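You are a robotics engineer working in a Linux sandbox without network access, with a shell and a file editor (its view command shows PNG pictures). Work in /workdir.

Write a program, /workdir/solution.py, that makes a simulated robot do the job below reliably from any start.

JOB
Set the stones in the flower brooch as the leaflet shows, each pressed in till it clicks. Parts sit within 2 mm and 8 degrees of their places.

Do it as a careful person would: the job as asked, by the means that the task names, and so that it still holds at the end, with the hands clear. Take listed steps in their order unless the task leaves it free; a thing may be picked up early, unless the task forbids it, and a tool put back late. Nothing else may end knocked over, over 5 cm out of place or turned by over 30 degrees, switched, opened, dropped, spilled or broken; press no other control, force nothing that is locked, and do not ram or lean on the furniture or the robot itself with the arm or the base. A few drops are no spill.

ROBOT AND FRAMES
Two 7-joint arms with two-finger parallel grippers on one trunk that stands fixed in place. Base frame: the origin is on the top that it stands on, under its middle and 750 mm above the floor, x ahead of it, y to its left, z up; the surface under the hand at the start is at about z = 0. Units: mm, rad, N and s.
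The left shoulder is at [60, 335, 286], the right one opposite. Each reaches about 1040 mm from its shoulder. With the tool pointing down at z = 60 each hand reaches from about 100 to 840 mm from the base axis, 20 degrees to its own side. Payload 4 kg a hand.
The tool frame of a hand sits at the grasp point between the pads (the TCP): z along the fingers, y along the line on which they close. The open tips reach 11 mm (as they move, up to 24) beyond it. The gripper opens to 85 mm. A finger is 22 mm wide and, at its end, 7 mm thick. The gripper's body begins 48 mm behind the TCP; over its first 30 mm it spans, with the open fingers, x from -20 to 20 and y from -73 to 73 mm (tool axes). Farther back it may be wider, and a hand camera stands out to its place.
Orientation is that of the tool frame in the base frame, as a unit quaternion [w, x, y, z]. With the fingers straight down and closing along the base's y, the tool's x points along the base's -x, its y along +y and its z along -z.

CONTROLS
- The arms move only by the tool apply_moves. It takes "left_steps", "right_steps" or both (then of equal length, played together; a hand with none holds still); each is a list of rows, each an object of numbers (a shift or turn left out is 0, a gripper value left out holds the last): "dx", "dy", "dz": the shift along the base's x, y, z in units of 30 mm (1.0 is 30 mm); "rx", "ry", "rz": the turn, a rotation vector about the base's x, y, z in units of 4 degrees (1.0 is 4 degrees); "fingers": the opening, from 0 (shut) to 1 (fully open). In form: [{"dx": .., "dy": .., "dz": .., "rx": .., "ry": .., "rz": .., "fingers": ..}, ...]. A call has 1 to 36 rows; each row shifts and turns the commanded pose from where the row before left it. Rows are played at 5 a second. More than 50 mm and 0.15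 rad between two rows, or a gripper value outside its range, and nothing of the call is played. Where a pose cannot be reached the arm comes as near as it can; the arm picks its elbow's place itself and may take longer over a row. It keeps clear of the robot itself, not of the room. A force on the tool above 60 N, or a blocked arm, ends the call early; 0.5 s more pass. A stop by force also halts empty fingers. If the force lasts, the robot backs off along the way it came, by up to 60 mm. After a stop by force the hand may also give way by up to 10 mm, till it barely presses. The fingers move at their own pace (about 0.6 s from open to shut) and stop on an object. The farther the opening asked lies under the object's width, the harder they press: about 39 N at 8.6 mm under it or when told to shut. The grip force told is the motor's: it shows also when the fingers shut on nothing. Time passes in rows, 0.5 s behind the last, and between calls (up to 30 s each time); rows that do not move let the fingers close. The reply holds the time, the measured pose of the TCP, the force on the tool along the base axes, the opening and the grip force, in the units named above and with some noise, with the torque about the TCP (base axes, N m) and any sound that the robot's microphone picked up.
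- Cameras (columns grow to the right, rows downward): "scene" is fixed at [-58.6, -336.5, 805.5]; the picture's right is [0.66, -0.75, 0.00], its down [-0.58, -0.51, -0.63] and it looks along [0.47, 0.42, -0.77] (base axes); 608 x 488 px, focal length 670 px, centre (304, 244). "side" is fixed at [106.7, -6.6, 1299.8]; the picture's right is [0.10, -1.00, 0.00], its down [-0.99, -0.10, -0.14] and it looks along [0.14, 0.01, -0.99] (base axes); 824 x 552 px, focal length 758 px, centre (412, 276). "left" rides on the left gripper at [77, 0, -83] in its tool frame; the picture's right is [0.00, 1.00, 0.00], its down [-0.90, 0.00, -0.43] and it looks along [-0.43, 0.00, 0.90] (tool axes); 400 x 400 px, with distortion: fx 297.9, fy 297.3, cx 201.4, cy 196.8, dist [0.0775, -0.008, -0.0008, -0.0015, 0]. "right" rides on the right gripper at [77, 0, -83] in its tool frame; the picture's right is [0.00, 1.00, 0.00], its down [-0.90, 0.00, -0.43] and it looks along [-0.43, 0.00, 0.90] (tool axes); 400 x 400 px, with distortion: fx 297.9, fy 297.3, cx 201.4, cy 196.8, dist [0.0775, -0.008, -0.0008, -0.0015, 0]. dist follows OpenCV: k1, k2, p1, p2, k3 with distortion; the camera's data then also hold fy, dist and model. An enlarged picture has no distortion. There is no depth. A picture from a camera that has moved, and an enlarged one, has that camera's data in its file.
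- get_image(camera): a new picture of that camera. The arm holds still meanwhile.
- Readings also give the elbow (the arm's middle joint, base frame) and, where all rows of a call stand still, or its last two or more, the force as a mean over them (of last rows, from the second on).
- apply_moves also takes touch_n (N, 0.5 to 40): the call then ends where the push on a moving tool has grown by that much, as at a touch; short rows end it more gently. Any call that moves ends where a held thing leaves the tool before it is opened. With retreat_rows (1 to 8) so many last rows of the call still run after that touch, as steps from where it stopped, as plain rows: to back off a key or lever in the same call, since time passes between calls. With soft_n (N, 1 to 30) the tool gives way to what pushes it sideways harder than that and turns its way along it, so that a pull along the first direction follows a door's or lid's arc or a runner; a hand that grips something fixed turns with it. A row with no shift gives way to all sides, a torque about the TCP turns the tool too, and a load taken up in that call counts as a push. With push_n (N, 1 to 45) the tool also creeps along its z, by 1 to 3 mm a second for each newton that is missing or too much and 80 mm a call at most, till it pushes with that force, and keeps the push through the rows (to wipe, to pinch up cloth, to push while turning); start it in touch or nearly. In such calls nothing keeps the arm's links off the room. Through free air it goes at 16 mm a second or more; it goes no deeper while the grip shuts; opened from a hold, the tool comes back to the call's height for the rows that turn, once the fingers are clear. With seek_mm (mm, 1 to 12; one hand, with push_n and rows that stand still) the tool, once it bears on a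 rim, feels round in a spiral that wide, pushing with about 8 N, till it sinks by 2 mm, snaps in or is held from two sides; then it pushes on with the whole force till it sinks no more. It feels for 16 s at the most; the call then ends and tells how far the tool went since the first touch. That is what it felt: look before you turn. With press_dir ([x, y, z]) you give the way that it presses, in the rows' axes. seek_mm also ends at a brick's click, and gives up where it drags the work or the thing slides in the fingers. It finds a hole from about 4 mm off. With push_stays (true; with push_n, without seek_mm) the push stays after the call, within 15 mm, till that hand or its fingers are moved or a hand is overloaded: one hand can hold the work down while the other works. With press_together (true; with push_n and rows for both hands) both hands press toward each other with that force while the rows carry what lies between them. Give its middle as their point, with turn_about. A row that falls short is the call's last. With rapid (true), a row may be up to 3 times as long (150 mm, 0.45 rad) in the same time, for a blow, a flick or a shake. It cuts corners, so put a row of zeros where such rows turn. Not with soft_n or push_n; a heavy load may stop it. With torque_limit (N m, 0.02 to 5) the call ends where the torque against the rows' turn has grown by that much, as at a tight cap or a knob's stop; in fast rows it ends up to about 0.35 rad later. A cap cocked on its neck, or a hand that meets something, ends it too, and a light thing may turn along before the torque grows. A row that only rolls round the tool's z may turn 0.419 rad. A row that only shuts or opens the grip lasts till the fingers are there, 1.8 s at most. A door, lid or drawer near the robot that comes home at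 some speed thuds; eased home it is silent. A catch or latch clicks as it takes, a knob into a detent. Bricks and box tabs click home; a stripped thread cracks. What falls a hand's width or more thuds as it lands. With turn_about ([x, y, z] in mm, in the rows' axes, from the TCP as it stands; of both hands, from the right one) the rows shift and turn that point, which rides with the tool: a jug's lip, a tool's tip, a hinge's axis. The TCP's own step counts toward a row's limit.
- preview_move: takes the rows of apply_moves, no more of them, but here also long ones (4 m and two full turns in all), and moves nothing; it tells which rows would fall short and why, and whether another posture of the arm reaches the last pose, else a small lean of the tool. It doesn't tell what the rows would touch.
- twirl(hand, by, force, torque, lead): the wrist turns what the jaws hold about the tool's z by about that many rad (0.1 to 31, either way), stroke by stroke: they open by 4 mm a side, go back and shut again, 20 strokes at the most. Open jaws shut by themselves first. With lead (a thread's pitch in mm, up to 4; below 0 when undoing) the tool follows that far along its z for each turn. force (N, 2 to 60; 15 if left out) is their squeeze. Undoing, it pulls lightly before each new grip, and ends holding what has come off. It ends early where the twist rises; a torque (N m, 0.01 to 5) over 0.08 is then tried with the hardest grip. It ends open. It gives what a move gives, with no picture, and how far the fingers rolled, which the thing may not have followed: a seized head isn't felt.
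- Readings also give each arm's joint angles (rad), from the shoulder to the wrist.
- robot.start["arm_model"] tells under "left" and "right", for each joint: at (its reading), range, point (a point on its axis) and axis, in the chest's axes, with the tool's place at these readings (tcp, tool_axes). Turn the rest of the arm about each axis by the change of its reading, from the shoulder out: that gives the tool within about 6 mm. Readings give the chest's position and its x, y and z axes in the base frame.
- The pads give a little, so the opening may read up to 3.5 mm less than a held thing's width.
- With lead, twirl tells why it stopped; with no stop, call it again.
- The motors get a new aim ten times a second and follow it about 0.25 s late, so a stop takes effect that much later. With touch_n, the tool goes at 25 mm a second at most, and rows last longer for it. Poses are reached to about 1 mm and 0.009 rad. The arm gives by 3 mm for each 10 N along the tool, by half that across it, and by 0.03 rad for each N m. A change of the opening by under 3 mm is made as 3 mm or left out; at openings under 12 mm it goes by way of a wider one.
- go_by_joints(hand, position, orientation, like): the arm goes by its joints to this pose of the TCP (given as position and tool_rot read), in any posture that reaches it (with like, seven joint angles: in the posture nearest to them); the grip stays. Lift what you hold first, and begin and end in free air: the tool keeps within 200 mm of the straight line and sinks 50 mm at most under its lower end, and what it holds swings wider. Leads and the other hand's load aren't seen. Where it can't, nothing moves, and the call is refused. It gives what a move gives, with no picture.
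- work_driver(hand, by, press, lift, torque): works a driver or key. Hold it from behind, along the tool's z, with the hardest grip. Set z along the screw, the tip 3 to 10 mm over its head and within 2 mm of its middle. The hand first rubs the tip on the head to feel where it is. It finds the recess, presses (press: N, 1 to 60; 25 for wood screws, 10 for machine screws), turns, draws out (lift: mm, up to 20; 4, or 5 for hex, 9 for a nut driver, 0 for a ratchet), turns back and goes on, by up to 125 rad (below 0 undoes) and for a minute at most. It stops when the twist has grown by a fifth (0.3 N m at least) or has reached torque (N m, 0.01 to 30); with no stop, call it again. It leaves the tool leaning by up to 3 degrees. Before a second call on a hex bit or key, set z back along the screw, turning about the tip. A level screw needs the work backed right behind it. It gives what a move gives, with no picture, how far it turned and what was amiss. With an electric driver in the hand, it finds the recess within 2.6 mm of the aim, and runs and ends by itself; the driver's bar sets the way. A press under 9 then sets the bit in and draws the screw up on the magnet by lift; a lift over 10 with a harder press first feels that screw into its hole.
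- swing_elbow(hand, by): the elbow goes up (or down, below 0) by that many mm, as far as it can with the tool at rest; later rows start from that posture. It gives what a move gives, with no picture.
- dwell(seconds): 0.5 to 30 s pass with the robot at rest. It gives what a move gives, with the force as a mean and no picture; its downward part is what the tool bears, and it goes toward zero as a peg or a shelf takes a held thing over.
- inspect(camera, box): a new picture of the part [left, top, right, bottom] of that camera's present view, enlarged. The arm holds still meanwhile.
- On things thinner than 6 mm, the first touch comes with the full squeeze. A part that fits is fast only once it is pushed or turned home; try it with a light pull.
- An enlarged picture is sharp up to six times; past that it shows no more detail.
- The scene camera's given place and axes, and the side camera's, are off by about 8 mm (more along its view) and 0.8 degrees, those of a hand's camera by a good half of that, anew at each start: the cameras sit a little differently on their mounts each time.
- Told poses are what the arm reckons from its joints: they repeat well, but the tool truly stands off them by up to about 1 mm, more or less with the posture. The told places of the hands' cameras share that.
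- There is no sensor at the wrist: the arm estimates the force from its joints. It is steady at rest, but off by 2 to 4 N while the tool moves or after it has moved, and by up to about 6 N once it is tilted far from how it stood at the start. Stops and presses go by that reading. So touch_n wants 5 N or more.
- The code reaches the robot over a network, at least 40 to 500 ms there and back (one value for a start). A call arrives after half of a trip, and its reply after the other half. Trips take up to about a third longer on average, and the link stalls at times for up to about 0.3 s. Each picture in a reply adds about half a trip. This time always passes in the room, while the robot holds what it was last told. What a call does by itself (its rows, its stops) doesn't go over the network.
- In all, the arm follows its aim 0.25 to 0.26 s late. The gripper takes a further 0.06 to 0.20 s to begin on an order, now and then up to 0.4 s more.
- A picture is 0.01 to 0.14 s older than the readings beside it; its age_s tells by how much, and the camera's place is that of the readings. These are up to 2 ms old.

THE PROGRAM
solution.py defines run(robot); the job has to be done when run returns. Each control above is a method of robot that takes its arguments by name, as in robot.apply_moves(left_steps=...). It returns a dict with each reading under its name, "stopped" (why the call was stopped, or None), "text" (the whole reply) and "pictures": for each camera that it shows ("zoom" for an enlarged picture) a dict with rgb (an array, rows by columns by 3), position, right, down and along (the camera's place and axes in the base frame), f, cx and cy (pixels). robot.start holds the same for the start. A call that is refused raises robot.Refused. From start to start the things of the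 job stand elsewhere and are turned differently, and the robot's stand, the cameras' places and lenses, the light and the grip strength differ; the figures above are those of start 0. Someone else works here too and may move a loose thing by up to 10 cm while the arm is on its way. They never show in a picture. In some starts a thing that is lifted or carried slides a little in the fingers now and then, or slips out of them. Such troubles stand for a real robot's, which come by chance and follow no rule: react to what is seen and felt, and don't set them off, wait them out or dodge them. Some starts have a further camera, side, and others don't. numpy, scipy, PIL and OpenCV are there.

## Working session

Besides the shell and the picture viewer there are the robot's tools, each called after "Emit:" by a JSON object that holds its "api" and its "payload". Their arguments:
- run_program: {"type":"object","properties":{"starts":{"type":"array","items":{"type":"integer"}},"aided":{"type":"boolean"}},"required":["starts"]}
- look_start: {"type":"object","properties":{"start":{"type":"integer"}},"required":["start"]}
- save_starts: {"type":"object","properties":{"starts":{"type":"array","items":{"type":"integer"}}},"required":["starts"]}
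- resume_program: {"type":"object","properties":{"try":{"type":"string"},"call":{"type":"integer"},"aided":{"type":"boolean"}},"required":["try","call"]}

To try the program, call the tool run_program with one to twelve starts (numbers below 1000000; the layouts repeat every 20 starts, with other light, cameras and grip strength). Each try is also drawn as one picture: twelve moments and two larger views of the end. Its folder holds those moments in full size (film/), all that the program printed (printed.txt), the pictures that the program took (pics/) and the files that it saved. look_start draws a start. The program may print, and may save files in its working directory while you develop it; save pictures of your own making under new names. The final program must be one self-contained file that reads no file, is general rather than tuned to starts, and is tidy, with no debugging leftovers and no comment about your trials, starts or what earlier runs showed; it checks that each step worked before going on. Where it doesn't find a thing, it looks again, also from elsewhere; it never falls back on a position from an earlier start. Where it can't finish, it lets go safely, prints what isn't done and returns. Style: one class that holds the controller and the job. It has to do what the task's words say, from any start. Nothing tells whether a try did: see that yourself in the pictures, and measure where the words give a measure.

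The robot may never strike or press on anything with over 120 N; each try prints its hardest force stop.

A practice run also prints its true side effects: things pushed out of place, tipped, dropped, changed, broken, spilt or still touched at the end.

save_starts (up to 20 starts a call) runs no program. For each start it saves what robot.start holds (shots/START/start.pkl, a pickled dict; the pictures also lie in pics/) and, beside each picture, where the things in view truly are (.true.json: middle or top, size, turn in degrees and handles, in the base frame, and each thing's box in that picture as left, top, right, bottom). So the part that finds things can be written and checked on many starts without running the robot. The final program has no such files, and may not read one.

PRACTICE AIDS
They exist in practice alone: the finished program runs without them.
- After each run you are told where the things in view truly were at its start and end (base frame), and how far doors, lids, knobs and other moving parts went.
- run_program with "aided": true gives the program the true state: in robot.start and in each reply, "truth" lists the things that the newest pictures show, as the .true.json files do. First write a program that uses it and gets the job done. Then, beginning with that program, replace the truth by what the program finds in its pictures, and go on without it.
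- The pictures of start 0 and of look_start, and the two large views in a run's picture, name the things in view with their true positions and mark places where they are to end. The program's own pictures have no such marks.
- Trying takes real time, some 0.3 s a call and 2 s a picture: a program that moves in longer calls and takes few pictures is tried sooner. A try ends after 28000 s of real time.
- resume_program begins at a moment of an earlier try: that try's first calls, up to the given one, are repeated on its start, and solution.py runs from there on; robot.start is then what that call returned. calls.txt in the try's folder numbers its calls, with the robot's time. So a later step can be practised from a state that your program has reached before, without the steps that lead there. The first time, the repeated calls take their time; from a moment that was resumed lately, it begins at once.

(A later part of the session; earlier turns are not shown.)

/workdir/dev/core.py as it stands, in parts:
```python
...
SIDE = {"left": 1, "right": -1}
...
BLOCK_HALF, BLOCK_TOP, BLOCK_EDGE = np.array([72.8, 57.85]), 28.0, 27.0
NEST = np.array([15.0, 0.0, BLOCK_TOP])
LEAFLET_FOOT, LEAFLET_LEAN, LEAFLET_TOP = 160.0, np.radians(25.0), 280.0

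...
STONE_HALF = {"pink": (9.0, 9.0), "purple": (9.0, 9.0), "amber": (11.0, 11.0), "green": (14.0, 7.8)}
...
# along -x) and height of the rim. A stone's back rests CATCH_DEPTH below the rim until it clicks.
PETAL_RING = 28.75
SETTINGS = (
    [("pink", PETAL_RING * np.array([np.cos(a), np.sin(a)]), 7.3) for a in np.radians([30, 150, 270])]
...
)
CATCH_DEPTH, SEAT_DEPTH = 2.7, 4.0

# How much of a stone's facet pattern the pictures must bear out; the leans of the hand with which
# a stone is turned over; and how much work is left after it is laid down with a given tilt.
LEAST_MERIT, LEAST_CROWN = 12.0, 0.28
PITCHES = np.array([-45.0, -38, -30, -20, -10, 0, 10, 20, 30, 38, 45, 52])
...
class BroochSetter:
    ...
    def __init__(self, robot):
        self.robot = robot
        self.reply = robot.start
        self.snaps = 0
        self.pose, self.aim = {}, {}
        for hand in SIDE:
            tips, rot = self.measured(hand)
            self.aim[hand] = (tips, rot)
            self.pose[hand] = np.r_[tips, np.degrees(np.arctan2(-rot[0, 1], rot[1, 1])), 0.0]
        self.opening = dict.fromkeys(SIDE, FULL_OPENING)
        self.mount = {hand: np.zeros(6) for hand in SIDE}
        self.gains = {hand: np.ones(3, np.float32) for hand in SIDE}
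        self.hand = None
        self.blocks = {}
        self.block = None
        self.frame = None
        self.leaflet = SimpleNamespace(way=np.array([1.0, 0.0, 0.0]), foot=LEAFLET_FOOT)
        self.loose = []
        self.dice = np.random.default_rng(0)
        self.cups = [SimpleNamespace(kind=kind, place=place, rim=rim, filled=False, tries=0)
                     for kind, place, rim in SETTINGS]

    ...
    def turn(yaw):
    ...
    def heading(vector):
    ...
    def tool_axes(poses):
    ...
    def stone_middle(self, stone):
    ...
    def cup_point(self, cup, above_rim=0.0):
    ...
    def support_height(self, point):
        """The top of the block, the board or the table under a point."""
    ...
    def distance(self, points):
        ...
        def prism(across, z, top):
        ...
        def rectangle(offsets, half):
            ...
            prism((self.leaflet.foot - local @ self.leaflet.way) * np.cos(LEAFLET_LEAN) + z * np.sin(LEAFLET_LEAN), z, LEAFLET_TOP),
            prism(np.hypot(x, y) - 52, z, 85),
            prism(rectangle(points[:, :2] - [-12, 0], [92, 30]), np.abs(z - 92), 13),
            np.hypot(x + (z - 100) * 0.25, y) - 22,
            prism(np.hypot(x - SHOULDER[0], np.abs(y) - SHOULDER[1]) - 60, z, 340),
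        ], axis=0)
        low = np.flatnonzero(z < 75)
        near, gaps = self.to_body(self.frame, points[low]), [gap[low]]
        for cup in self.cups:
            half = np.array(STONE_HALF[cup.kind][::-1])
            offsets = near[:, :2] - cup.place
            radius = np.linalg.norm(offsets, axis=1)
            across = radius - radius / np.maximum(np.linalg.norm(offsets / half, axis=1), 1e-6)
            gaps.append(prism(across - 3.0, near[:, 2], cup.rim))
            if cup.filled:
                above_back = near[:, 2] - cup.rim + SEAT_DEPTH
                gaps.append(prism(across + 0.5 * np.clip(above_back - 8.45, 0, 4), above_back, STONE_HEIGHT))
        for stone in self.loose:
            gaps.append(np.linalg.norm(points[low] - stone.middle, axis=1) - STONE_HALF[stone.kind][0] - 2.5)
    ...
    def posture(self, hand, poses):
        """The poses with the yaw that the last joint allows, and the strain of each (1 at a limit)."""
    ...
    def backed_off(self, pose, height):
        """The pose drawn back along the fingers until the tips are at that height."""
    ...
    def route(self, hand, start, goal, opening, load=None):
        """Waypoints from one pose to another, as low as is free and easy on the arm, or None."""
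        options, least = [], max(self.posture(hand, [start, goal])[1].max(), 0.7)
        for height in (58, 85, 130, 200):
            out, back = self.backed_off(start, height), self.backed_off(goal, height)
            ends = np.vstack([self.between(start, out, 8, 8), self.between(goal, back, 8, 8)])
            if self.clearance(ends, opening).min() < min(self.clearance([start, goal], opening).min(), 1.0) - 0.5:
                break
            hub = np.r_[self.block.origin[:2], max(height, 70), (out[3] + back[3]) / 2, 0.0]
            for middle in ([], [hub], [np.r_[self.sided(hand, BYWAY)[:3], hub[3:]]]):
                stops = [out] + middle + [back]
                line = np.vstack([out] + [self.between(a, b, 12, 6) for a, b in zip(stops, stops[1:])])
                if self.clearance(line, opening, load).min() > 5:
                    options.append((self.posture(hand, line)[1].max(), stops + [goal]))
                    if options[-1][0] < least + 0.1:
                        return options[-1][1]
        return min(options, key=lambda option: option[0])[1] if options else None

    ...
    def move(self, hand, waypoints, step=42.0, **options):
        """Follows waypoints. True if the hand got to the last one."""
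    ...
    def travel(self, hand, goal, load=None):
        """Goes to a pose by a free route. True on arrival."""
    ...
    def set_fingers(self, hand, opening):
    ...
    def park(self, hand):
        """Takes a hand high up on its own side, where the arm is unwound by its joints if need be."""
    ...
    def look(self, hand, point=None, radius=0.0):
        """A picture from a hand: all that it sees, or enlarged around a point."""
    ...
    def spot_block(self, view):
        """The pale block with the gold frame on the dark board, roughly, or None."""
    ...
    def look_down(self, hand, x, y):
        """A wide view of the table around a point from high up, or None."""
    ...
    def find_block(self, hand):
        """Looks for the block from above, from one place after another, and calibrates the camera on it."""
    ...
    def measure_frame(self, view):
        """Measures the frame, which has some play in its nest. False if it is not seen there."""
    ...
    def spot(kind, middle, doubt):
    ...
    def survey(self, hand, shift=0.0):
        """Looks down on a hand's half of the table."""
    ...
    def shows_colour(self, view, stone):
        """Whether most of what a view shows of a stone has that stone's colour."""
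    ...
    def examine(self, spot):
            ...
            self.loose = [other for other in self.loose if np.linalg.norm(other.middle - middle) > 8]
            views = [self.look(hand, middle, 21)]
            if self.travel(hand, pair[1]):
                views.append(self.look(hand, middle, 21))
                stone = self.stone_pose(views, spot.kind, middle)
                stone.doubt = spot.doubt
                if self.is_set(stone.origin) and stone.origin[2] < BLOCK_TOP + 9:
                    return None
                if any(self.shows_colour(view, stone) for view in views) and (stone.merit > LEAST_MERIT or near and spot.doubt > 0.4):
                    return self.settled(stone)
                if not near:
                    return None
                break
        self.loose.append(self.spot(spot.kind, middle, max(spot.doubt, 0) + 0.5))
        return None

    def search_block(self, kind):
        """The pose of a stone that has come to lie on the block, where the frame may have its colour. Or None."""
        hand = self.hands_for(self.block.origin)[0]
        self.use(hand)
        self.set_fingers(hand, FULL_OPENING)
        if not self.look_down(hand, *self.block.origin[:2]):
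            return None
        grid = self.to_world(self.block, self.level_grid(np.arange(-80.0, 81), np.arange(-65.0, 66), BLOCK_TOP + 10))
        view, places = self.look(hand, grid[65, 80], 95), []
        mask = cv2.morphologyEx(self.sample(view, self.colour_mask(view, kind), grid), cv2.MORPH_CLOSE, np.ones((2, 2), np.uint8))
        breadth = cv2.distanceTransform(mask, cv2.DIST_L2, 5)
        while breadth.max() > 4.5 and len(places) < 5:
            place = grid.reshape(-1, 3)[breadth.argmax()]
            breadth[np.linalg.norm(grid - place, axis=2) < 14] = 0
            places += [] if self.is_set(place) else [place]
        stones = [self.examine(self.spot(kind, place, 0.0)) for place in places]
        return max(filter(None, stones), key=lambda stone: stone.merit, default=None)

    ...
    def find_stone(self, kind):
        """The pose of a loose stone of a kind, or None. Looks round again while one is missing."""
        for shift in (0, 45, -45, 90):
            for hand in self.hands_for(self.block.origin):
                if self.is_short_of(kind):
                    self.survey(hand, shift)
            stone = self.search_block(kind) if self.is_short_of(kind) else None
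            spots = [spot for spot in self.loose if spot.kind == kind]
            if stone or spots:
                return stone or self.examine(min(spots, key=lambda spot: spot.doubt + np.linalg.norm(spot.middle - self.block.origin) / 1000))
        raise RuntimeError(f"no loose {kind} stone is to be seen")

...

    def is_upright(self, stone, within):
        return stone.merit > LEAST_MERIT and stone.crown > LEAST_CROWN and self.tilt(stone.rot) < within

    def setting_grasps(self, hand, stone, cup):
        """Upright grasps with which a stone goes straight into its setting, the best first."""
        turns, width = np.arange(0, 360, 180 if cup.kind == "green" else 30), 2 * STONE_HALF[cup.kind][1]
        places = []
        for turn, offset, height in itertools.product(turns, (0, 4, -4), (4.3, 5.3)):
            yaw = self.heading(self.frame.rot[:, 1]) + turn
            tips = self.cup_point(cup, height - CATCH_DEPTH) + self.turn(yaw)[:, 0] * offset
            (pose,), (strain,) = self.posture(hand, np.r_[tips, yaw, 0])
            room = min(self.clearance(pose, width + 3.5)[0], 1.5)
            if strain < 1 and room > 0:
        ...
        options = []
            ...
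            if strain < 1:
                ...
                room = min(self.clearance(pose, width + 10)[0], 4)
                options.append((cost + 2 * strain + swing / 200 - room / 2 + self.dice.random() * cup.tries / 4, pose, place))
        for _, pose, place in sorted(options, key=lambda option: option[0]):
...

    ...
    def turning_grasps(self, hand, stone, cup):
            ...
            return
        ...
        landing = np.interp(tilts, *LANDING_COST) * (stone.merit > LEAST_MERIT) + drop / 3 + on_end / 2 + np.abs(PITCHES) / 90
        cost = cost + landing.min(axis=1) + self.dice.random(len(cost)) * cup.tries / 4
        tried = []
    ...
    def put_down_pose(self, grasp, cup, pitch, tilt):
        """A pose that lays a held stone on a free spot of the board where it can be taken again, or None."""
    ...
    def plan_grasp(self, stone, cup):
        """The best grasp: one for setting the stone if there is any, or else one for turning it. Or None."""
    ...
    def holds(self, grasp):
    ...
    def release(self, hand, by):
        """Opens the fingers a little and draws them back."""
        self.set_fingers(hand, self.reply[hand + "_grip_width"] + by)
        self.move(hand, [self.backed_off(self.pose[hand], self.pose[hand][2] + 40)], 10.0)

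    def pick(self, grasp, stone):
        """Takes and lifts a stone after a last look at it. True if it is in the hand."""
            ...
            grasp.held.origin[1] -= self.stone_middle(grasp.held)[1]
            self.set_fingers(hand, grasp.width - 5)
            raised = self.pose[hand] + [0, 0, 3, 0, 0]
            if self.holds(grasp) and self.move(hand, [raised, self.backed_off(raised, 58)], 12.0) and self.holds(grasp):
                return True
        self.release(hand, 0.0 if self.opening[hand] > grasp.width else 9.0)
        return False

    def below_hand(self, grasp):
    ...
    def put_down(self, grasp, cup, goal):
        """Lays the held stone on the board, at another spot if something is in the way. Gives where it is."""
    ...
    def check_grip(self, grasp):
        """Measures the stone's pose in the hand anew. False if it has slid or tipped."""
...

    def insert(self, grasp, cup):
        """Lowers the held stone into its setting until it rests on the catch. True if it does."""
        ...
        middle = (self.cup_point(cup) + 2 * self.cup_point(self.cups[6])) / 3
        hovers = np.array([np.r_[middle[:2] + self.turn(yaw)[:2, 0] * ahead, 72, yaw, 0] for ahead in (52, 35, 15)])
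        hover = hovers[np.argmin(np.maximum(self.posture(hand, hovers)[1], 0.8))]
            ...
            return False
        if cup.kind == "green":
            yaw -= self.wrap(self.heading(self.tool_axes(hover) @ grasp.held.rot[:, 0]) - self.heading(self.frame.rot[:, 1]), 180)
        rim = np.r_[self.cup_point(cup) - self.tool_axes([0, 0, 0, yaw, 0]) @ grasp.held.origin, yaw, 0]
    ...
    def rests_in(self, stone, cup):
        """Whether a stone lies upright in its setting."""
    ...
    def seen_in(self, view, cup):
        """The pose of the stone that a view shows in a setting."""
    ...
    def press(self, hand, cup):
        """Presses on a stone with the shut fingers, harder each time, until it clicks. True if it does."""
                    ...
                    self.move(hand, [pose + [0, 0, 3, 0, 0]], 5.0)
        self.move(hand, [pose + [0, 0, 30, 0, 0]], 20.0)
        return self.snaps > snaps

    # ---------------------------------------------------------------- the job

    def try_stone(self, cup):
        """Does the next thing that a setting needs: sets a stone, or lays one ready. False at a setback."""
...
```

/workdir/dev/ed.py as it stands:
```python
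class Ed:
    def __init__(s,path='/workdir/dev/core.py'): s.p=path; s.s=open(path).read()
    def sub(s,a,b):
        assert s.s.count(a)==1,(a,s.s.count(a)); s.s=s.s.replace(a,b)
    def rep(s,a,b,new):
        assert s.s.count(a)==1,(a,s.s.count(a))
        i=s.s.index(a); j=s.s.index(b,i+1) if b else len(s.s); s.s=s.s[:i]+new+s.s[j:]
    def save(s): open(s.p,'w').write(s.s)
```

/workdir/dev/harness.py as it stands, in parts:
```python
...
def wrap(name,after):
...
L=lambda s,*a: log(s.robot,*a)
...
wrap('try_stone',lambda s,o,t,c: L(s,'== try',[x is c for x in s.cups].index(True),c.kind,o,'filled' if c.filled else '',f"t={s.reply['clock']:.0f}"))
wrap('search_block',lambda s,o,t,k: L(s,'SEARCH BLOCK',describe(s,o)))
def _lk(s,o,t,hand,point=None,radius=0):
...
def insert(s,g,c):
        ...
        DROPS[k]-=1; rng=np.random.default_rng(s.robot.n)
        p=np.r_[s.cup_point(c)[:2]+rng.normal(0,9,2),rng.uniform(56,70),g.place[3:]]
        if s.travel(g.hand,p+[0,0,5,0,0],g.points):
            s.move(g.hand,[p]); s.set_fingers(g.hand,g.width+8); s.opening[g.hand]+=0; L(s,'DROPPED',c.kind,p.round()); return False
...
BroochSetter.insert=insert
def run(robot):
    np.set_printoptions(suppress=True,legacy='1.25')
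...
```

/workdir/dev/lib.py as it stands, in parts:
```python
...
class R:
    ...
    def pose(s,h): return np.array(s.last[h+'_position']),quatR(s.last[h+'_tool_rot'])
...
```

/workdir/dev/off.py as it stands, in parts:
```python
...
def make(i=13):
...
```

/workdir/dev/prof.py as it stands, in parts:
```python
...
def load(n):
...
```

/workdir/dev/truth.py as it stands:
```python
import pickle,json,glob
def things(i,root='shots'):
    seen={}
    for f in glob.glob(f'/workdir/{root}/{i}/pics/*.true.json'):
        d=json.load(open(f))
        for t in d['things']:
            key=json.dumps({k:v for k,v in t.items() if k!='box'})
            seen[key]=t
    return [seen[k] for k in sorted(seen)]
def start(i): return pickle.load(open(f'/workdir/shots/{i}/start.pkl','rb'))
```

View /workdir/dev/v.png

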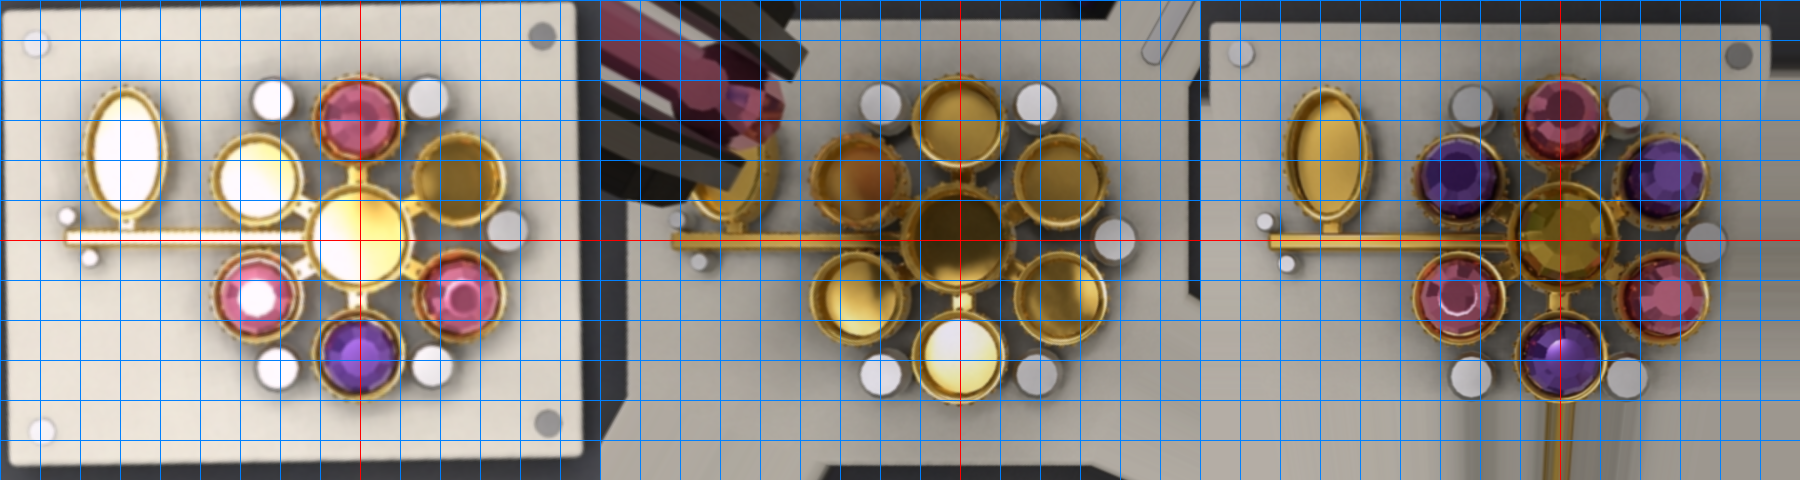

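```bash
cd /workdir/dev && python3 - <<'EOF'
from ed import Ed
e=Ed()
e.sub('''NEST = np.array([15.0, 0.0, BLOCK_TOP])
''','''NEST, PIN_HEIGHT = np.array([15.0, 0.0, BLOCK_TOP]), 5.0
PINS = [(39.0, 0.0, 5.2), (19.5, 33.8, 5.2), (19.5, -33.8, 5.2), (-19.5, 33.8, 5.2), (-19.5, -33.8, 5.2),
        (-70.5, -5.0, 2.0), (-65.5, 5.5, 2.0)]
''')
e.sub('''        for cup in self.cups:
            half = np.array(STONE_HALF[cup.kind][::-1])
''','''        gaps.append(prism(rectangle(near[:, :2] + [STEM_LENGTH / 2, 0], [STEM_LENGTH / 2, 2]), near[:, 2], PIN_HEIGHT))
        nested = local[low] - NEST
        gaps += [prism(np.linalg.norm(nested[:, :2] - pin[:2], axis=1) - pin[2], nested[:, 2], PIN_HEIGHT) for pin in PINS]
        for cup in self.cups:
            half = np.array(STONE_HALF[cup.kind][::-1])
''')
e.sub("PETAL_RING = 28.75\n","PETAL_RING, STEM_LENGTH = 28.75, 72.5\n")
e.sub("LEAST_MERIT, LEAST_CROWN = 12.0, 0.28","LEAST_MERIT, LEAST_CROWN = 17.0, 0.28")
e.sub("        for height in (58, 85, 130, 200):","        for height in (38, 58, 85, 130, 200) if load is not None else (58, 85, 130, 200):")
e.sub("self.move(hand, [raised, self.backed_off(raised, 58)], 12.0)","self.move(hand, [raised, self.backed_off(raised, raised[2] + 15)], 12.0)")
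e.sub("* ahead, 72, yaw, 0] for ahead","* ahead, 58, yaw, 0] for ahead")
# state
e.sub('''        self.loose = []
        self.dice''','''        self.loose = []
        self.failed_grasps = []
        self.carried = None
        self.dice''')
e.sub("filled=False, tries=0)","filled=False, tries=0, presses=0)")
# failed grasps
e.sub('''    def is_upright(self, stone, within):''','''    def failures_near(self, poses):
        """How many grasps much like each of these have failed."""
        offsets = np.atleast_2d(poses)[:, None] - np.reshape(self.failed_grasps, (-1, 5))
        return (np.abs(self.wrap(offsets)) < [12, 12, 12, 20, 12]).all(axis=2).sum(axis=1)

    def is_upright(self, stone, within):''')
e.sub("swing / 200 - room / 2 + self.dice.random() * cup.tries / 4, pose, place))","swing / 200 - room / 2 + self.failures_near(pose)[0]\n                                + self.dice.random() * cup.tries / 4, pose, place))")
e.sub("cost = cost + landing.min(axis=1) + self.dice.random(len(cost)) * cup.tries / 4","cost = cost + landing.min(axis=1) + 4 * self.failures_near(poses) + self.dice.random(len(cost)) * cup.tries / 4")
# low merit only on the board
e.sub('''                if any(self.shows_colour(view, stone) for view in views) and (stone.merit > LEAST_MERIT or near and spot.doubt > 0.4):''',
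'''                seen_again = near and spot.doubt > 0.4 and self.support_height(middle) > 0
                if any(self.shows_colour(view, stone) for view in views) and (stone.merit > LEAST_MERIT or seen_again):''')
e.sub("    def search_block(self, kind):","    def search_block(self, kind, shift):")
e.sub("self.look_down(hand, *self.block.origin[:2]):","self.look_down(hand, self.block.origin[0] + 100 - shift, self.block.origin[1]):")
e.sub("self.search_block(kind) if","self.search_block(kind, shift) if")
# frame: look from other places, then look for the block anew
e.rep('''    def insert(self, grasp, cup):''','''        if cup.kind == "green":
            yaw -=''','''    def find_frame(self, grasp, cup):
        """Carries the held stone to a place from which the camera measures the frame. True if it does."""
        hand, yaw = grasp.hand, grasp.place[3]
        middle = (self.cup_point(cup) + 2 * self.frame.origin) / 3
        hovers = np.array([np.r_[middle[:2] + self.turn(yaw)[:2, 0] * ahead, 58, yaw, 0] for ahead in (52, 35, 15)])
        for hover in hovers[np.argsort(np.maximum(self.posture(hand, hovers)[1], 0.8), kind="stable")]:
            if not (self.travel(hand, hover, grasp.points) and self.holds(grasp)):
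                return False
            if self.measure_frame(self.look(hand, middle, 64)):
                return True
        self.blocks.clear()
        return False

    def insert(self, grasp, cup):
        """Lowers the held stone into its setting until it rests on the catch. True if it does."""
        hand, yaw = grasp.hand, grasp.place[3]
        if not (self.find_frame(grasp, cup) and self.check_grip(grasp)):
            return False
''')
e.sub("self.heading(self.tool_axes(hover) @ grasp.held.rot[:, 0])","self.heading(self.tool_axes(self.pose[hand]) @ grasp.held.rot[:, 0])")
e.sub('''        self.move(hand, [pose + [0, 0, 30, 0, 0]], 20.0)
        return self.snaps > snaps
''','''            cup.presses += 1
        self.move(hand, [pose + [0, 0, 30, 0, 0]], 20.0)
        if self.snaps == snaps and cup.presses == 3:
            print(f"A {cup.kind} stone sits in its setting, but no click was heard under the hardest press.")
        return self.snaps > snaps or cup.presses == 3
''')
e.sub('''        self.set_fingers(hand, self.reply[hand + "_grip_width"] + by)
''','''        self.set_fingers(hand, self.reply[hand + "_grip_width"] + by)
        self.carried = None
''')
e.sub('''            self.set_fingers(hand, grasp.width - 5)
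''','''            self.set_fingers(hand, grasp.width - 5)
            self.carried = grasp
''')
e.sub('''        self.release(hand, 0.0 if self.opening[hand] > grasp.width else 9.0)
        return False
''','''        self.release(hand, 9.0 if self.carried else 0.0)
        self.failed_grasps.append(grasp.pose)
        return False
''')
e.rep('''    def try_stone(self, cup):''','''def run(robot):''','''    def get_bearings(self):
        """Has each hand find the block and look round, unless it has done so."""
        for hand in ("right", "left"):
            if hand not in self.blocks:
                self.find_block(hand)
                self.survey(hand)

    def try_stone(self, cup):
        """Does the next thing that a setting needs: sets a stone, or lays one ready. False at a setback."""
        stone = self.find_stone(cup.kind)
        if stone is None:
            return False
        cup.filled = self.rests_in(stone, cup) and self.press(self.hand, cup)
        if cup.filled:
            return True
        grasp = None if self.rests_in(stone, cup) and cup.presses else self.plan_grasp(stone, cup)
        if grasp is None or not self.pick(grasp, stone):
            self.loose.append(self.spot(cup.kind, self.stone_middle(stone), stone.doubt + 0.25))
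            return False
        hand, snaps = grasp.hand, self.snaps
        if grasp.put is not None or not self.insert(grasp, cup):
            goal = self.put_down_pose(grasp, cup, 0.0, 0.0) if grasp.put is None else grasp.put
            self.loose.append(self.spot(cup.kind, self.put_down(grasp, cup, goal if self.holds(grasp) else None), -1.0))
            return grasp.put is not None
        self.release(hand, 3.8)
        in_place = self.rests_in(self.seen_in(self.look(hand, self.cup_point(cup, 3.0), 21), cup), cup)
        cup.filled = self.snaps > snaps or (in_place and self.press(hand, cup))
        if not cup.filled:
            self.loose.append(self.spot(cup.kind, self.cup_point(cup, 4.0), -1.0))
        return cup.filled

    def fill(self, cup):
        for _ in range(MOST_TRIES):
            self.get_bearings()
            if not self.try_stone(cup):
                cup.tries += 1
            if cup.filled:
                return
        raise RuntimeError(f"a {cup.kind} stone would not go into its setting")

    def run(self):
        try:
            for hand in SIDE:
                self.park(hand)
            for cup in self.cups:
                self.fill(cup)
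        except (RuntimeError, self.robot.Refused) as trouble:
            left = [cup for cup in self.cups if not cup.filled]
            print(f"Not done: {trouble}. Still to be set: {', '.join(cup.kind for cup in left)}.")
            if self.carried:
                self.put_down(self.carried, left[0], None)
        for hand in SIDE:
            self.park(hand)


''')
e.sub("CATCH_DEPTH, SEAT_DEPTH = 2.7, 4.0\n","CATCH_DEPTH, SEAT_DEPTH = 2.7, 4.0\nMOST_TRIES = 20\n")
e.save()
h=Ed('/workdir/dev/harness.py')
h.sub("lambda s,o,t,k: L(s,'SEARCH BLOCK'","lambda s,o,t,*k: L(s,'SEARCH BLOCK'")
h.sub("rng.uniform(56,70)","58")
h.sub("p+[0,0,5,0,0]","p")
h.save()
EOF
cat > t_spot.py <<'EOF'
from off import *
import glob,json
s=make(0)
for d in sys.argv[1:]:
  for f in sorted(glob.glob(d+'/pics/*_zoom.json'))[-60:]:
    p=json.load(open(f))
    if p['position'][2]<400 or p['f']>320: continue
    rgb=cv2.imread(f[:-4]+'png')[:,:,::-1].astype(np.float32)
    lit = rgb[(rgb.min(axis=2) > 40) & (rgb.max(axis=2) < 240)]; rgb*=1 / np.median(lit / lit.mean(axis=1, keepdims=True), axis=0)
    v=SimpleNamespace(rgb=rgb,f=p['f'],centre=np.array([p['cx'],p['cy']]),axes=np.c_[p['right'],p['down'],p['along']],eye=np.array(p['position']))
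    b=s.spot_block(v); print(f[-13:],b and (b.origin,s.heading(b.rot[:,0]).round()),end='; ')
EOF
python3 t_spot.py ../runs/013_start4 ../runs/013_start10; echo; python3 t_plan.py 0 2 4 7 8 13 14 15 17 18 | cut -c1-170
```

```text
639_zoom.json (array([240.,  44.,   0.]), np.float64(0.0)); 641_zoom.json None; 645_zoom.json (array([246.,  52.,   0.]), np.float64(0.0)); 647_zoom.json None; 650_zoom.json (array([244.,  48.,   0.]), np.float64(0.0)); 214_zoom.json (array([286.,  52.,   0.]), np.float64(0.0)); 216_zoom.json None; 311_zoom.json (array([290.,  52.,   0.]), np.float64(0.0)); 313_zoom.json None; 316_zoom.json (array([286.,  52.,   0.]), np.float64(0.0)); 319_zoom.json None; 322_zoom.json (array([286.,  50.,   0.]), np.float64(0.0)); 358_zoom.json (array([286.,  52.,   0.]), np.float64(0.0)); 360_zoom.json None; 363_zoom.json (array([290.,  52.,   0.]), np.float64(0.0)); 365_zoom.json None; 369_zoom.json (array([290.,  52.,   0.]), np.float64(0.0)); 373_zoom.json (array([290.,  52.,   0.]), np.float64(0.0)); 375_zoom.json None; 378_zoom.json (array([286.,  52.,   0.]), np.float64(0.0)); 380_zoom.json None; 383_zoom.json (array([286.,  52.,   0.]), np.float64(0.0)); 388_zoom.json (array([286.,  52.,   0.]), np.float64(0.0)); 390_zoom.json (array([286.,  50.,   0.]), np.float64(0.0)); 393_zoom.json (array([290.,  50.,   0.]), np.float64(0.0)); 395_zoom.json (array([290.,  52.,   0.]), np.float64(0.0)); 398_zoom.json (array([290.,  52.,   0.]), np.float64(0.0)); 402_zoom.json (array([290.,  52.,   0.]), np.float64(0.0)); 408_zoom.json (array([286.,  52.,   0.]), np.float64(0.0)); 413_zoom.json (array([286.,  52.,   0.]), np.float64(0.0)); 
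0
    8
    green[124.0, -10.0, 6.0] T0 vp lr right [-6 -2 -3 16 10] open+10.0 put [260  55  15   0  10] cost 3.2 1s
    purple[439.0, -156.0, 6.0] T0 vp rl right [ 6  0 -4 -3  0] open+10.0 put [ 340 -155   14  -15    0] cost 3.3 2s
2
    8
    purple[458.0, 117.0, 6.0] T180 vp lr right [   5   -3    4 -209   52] open+10.0 put [ 220  155   19 -195  -38] cost 10.4 1s
4
    8
    green[15.0, -104.0, 6.0] T0 vp lr left [ 0  0 -4 74  0] open+10.0 put [210 -55  14 105   0] cost 1.7 1s
    purple[286.0, 349.0, 6.0] T0 vp rl right [  8   6  -1  36 -20] open+10.0 put [250 255  17  30 -20] cost 4.0 0s
7
    8
8
    8
    green[108.0, -84.0, 6.0] T0 vp lr left [  1  -6  -4 104   0] open+10.0 put [ 220 -205   14  105    0] cost 2.4 1s
13
    8
    green[157.0, -148.0, 8.0] T90 vp lr right [ -10   -4    2 -159  -30] open+10.0 put [ 220  155   19 -180   38] cost 8.6 2s
    purple[436.0, -86.0, 9.0] T90 vp rl right [  9   0  -3   0 -20] open+10.0 put [220 190  21 -15  52] cost 6.6 3s
14
    8
    purple[240.0, -230.0, 6.0] T180 vp lr right [  -5   -4    4 -142  -45] open+10.0 put [ 260  155   20 -195   45] cost 10.9 1s
15
    8
    purple[407.0, 227.0, 6.0] T180 vp lr right [  5   4   4  42 -45] open+10.0 put [340  90  20 -45  45] cost 10.9 1s
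17
    8
    purple[93.0, 2.0, 8.0] T136 vp rl right [  -2   -5    1 -107  -45] open+10.0 put [ 290  125   21 -195   52] cost 6.3 2s
18
    8
    green[91.0, -2.0, 18.0] T0 vp rl right [  -9   -3    1 -160  -30] open+10.0 put [ 120 -105   19 -165  -30] cost 4.3 1s
    purple[87.0, 46.0, 18.0] T0 vp rl right [   0    0   -2 -106  -10] open+10.0 put [ 120  105   16 -105  -10] cost 3.4 2s
```

```bash
cd /workdir && ls && ls dev && wc -l dev/core.py && cat dev/mk.sh dev/lg.sh
```

```text
dev
pics
runs
shots
solution.py
start0
ba.pkl
ba.py
ba2.py
cams.pkl
core.py
core_v11.py
ed.py
f_c0.png
f_c1.png
f_c2.png
f_l0.png
f_l1.png
f_l2.png
f_l3.png
f_p0.png
f_p1.png
f_p2.png
f_p3.png
fk.py
g0.png
g1.png
g4.png
g6.png
geo.py
harness.py
lg.sh
lib.py
m_scene0.png
m_scene1.png
main_collect.py
main_post.py
mast.py
mk.sh
mont.py
off.py
p1.txt
prof.py
prof2.py
show.py
showcal.py
t_cal.py
t_cal2.py
t_grain.py
t_look.py
t_plan.py
t_pose.py
t_search.py
t_search2.py
t_spot.py
t_track.py
t_vp.py
truth.py
v.png
v2.png
1225 dev/core.py
#!/bin/bash
# mk.sh [python dict of drops]: builds the dev program
cd /workdir && cat dev/core.py dev/harness.py > solution.py && echo "DROPS.update(${1:-{\}})" >> solution.py && python3 -c "import ast;ast.parse(open('solution.py').read())" && tail -1 solution.py
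#!/bin/bash
for d in "$@"; do echo "#### $d"; grep -E "FAILED|NOT SEEN|== try|mount|preview|GO BY|left the|DROPPED|SEARCH|reach|${X:-zzzz}" /workdir/runs/$d/log.txt | grep -vE "${Y:-zzzz}" | cut -c1-${W:-200}; done
```

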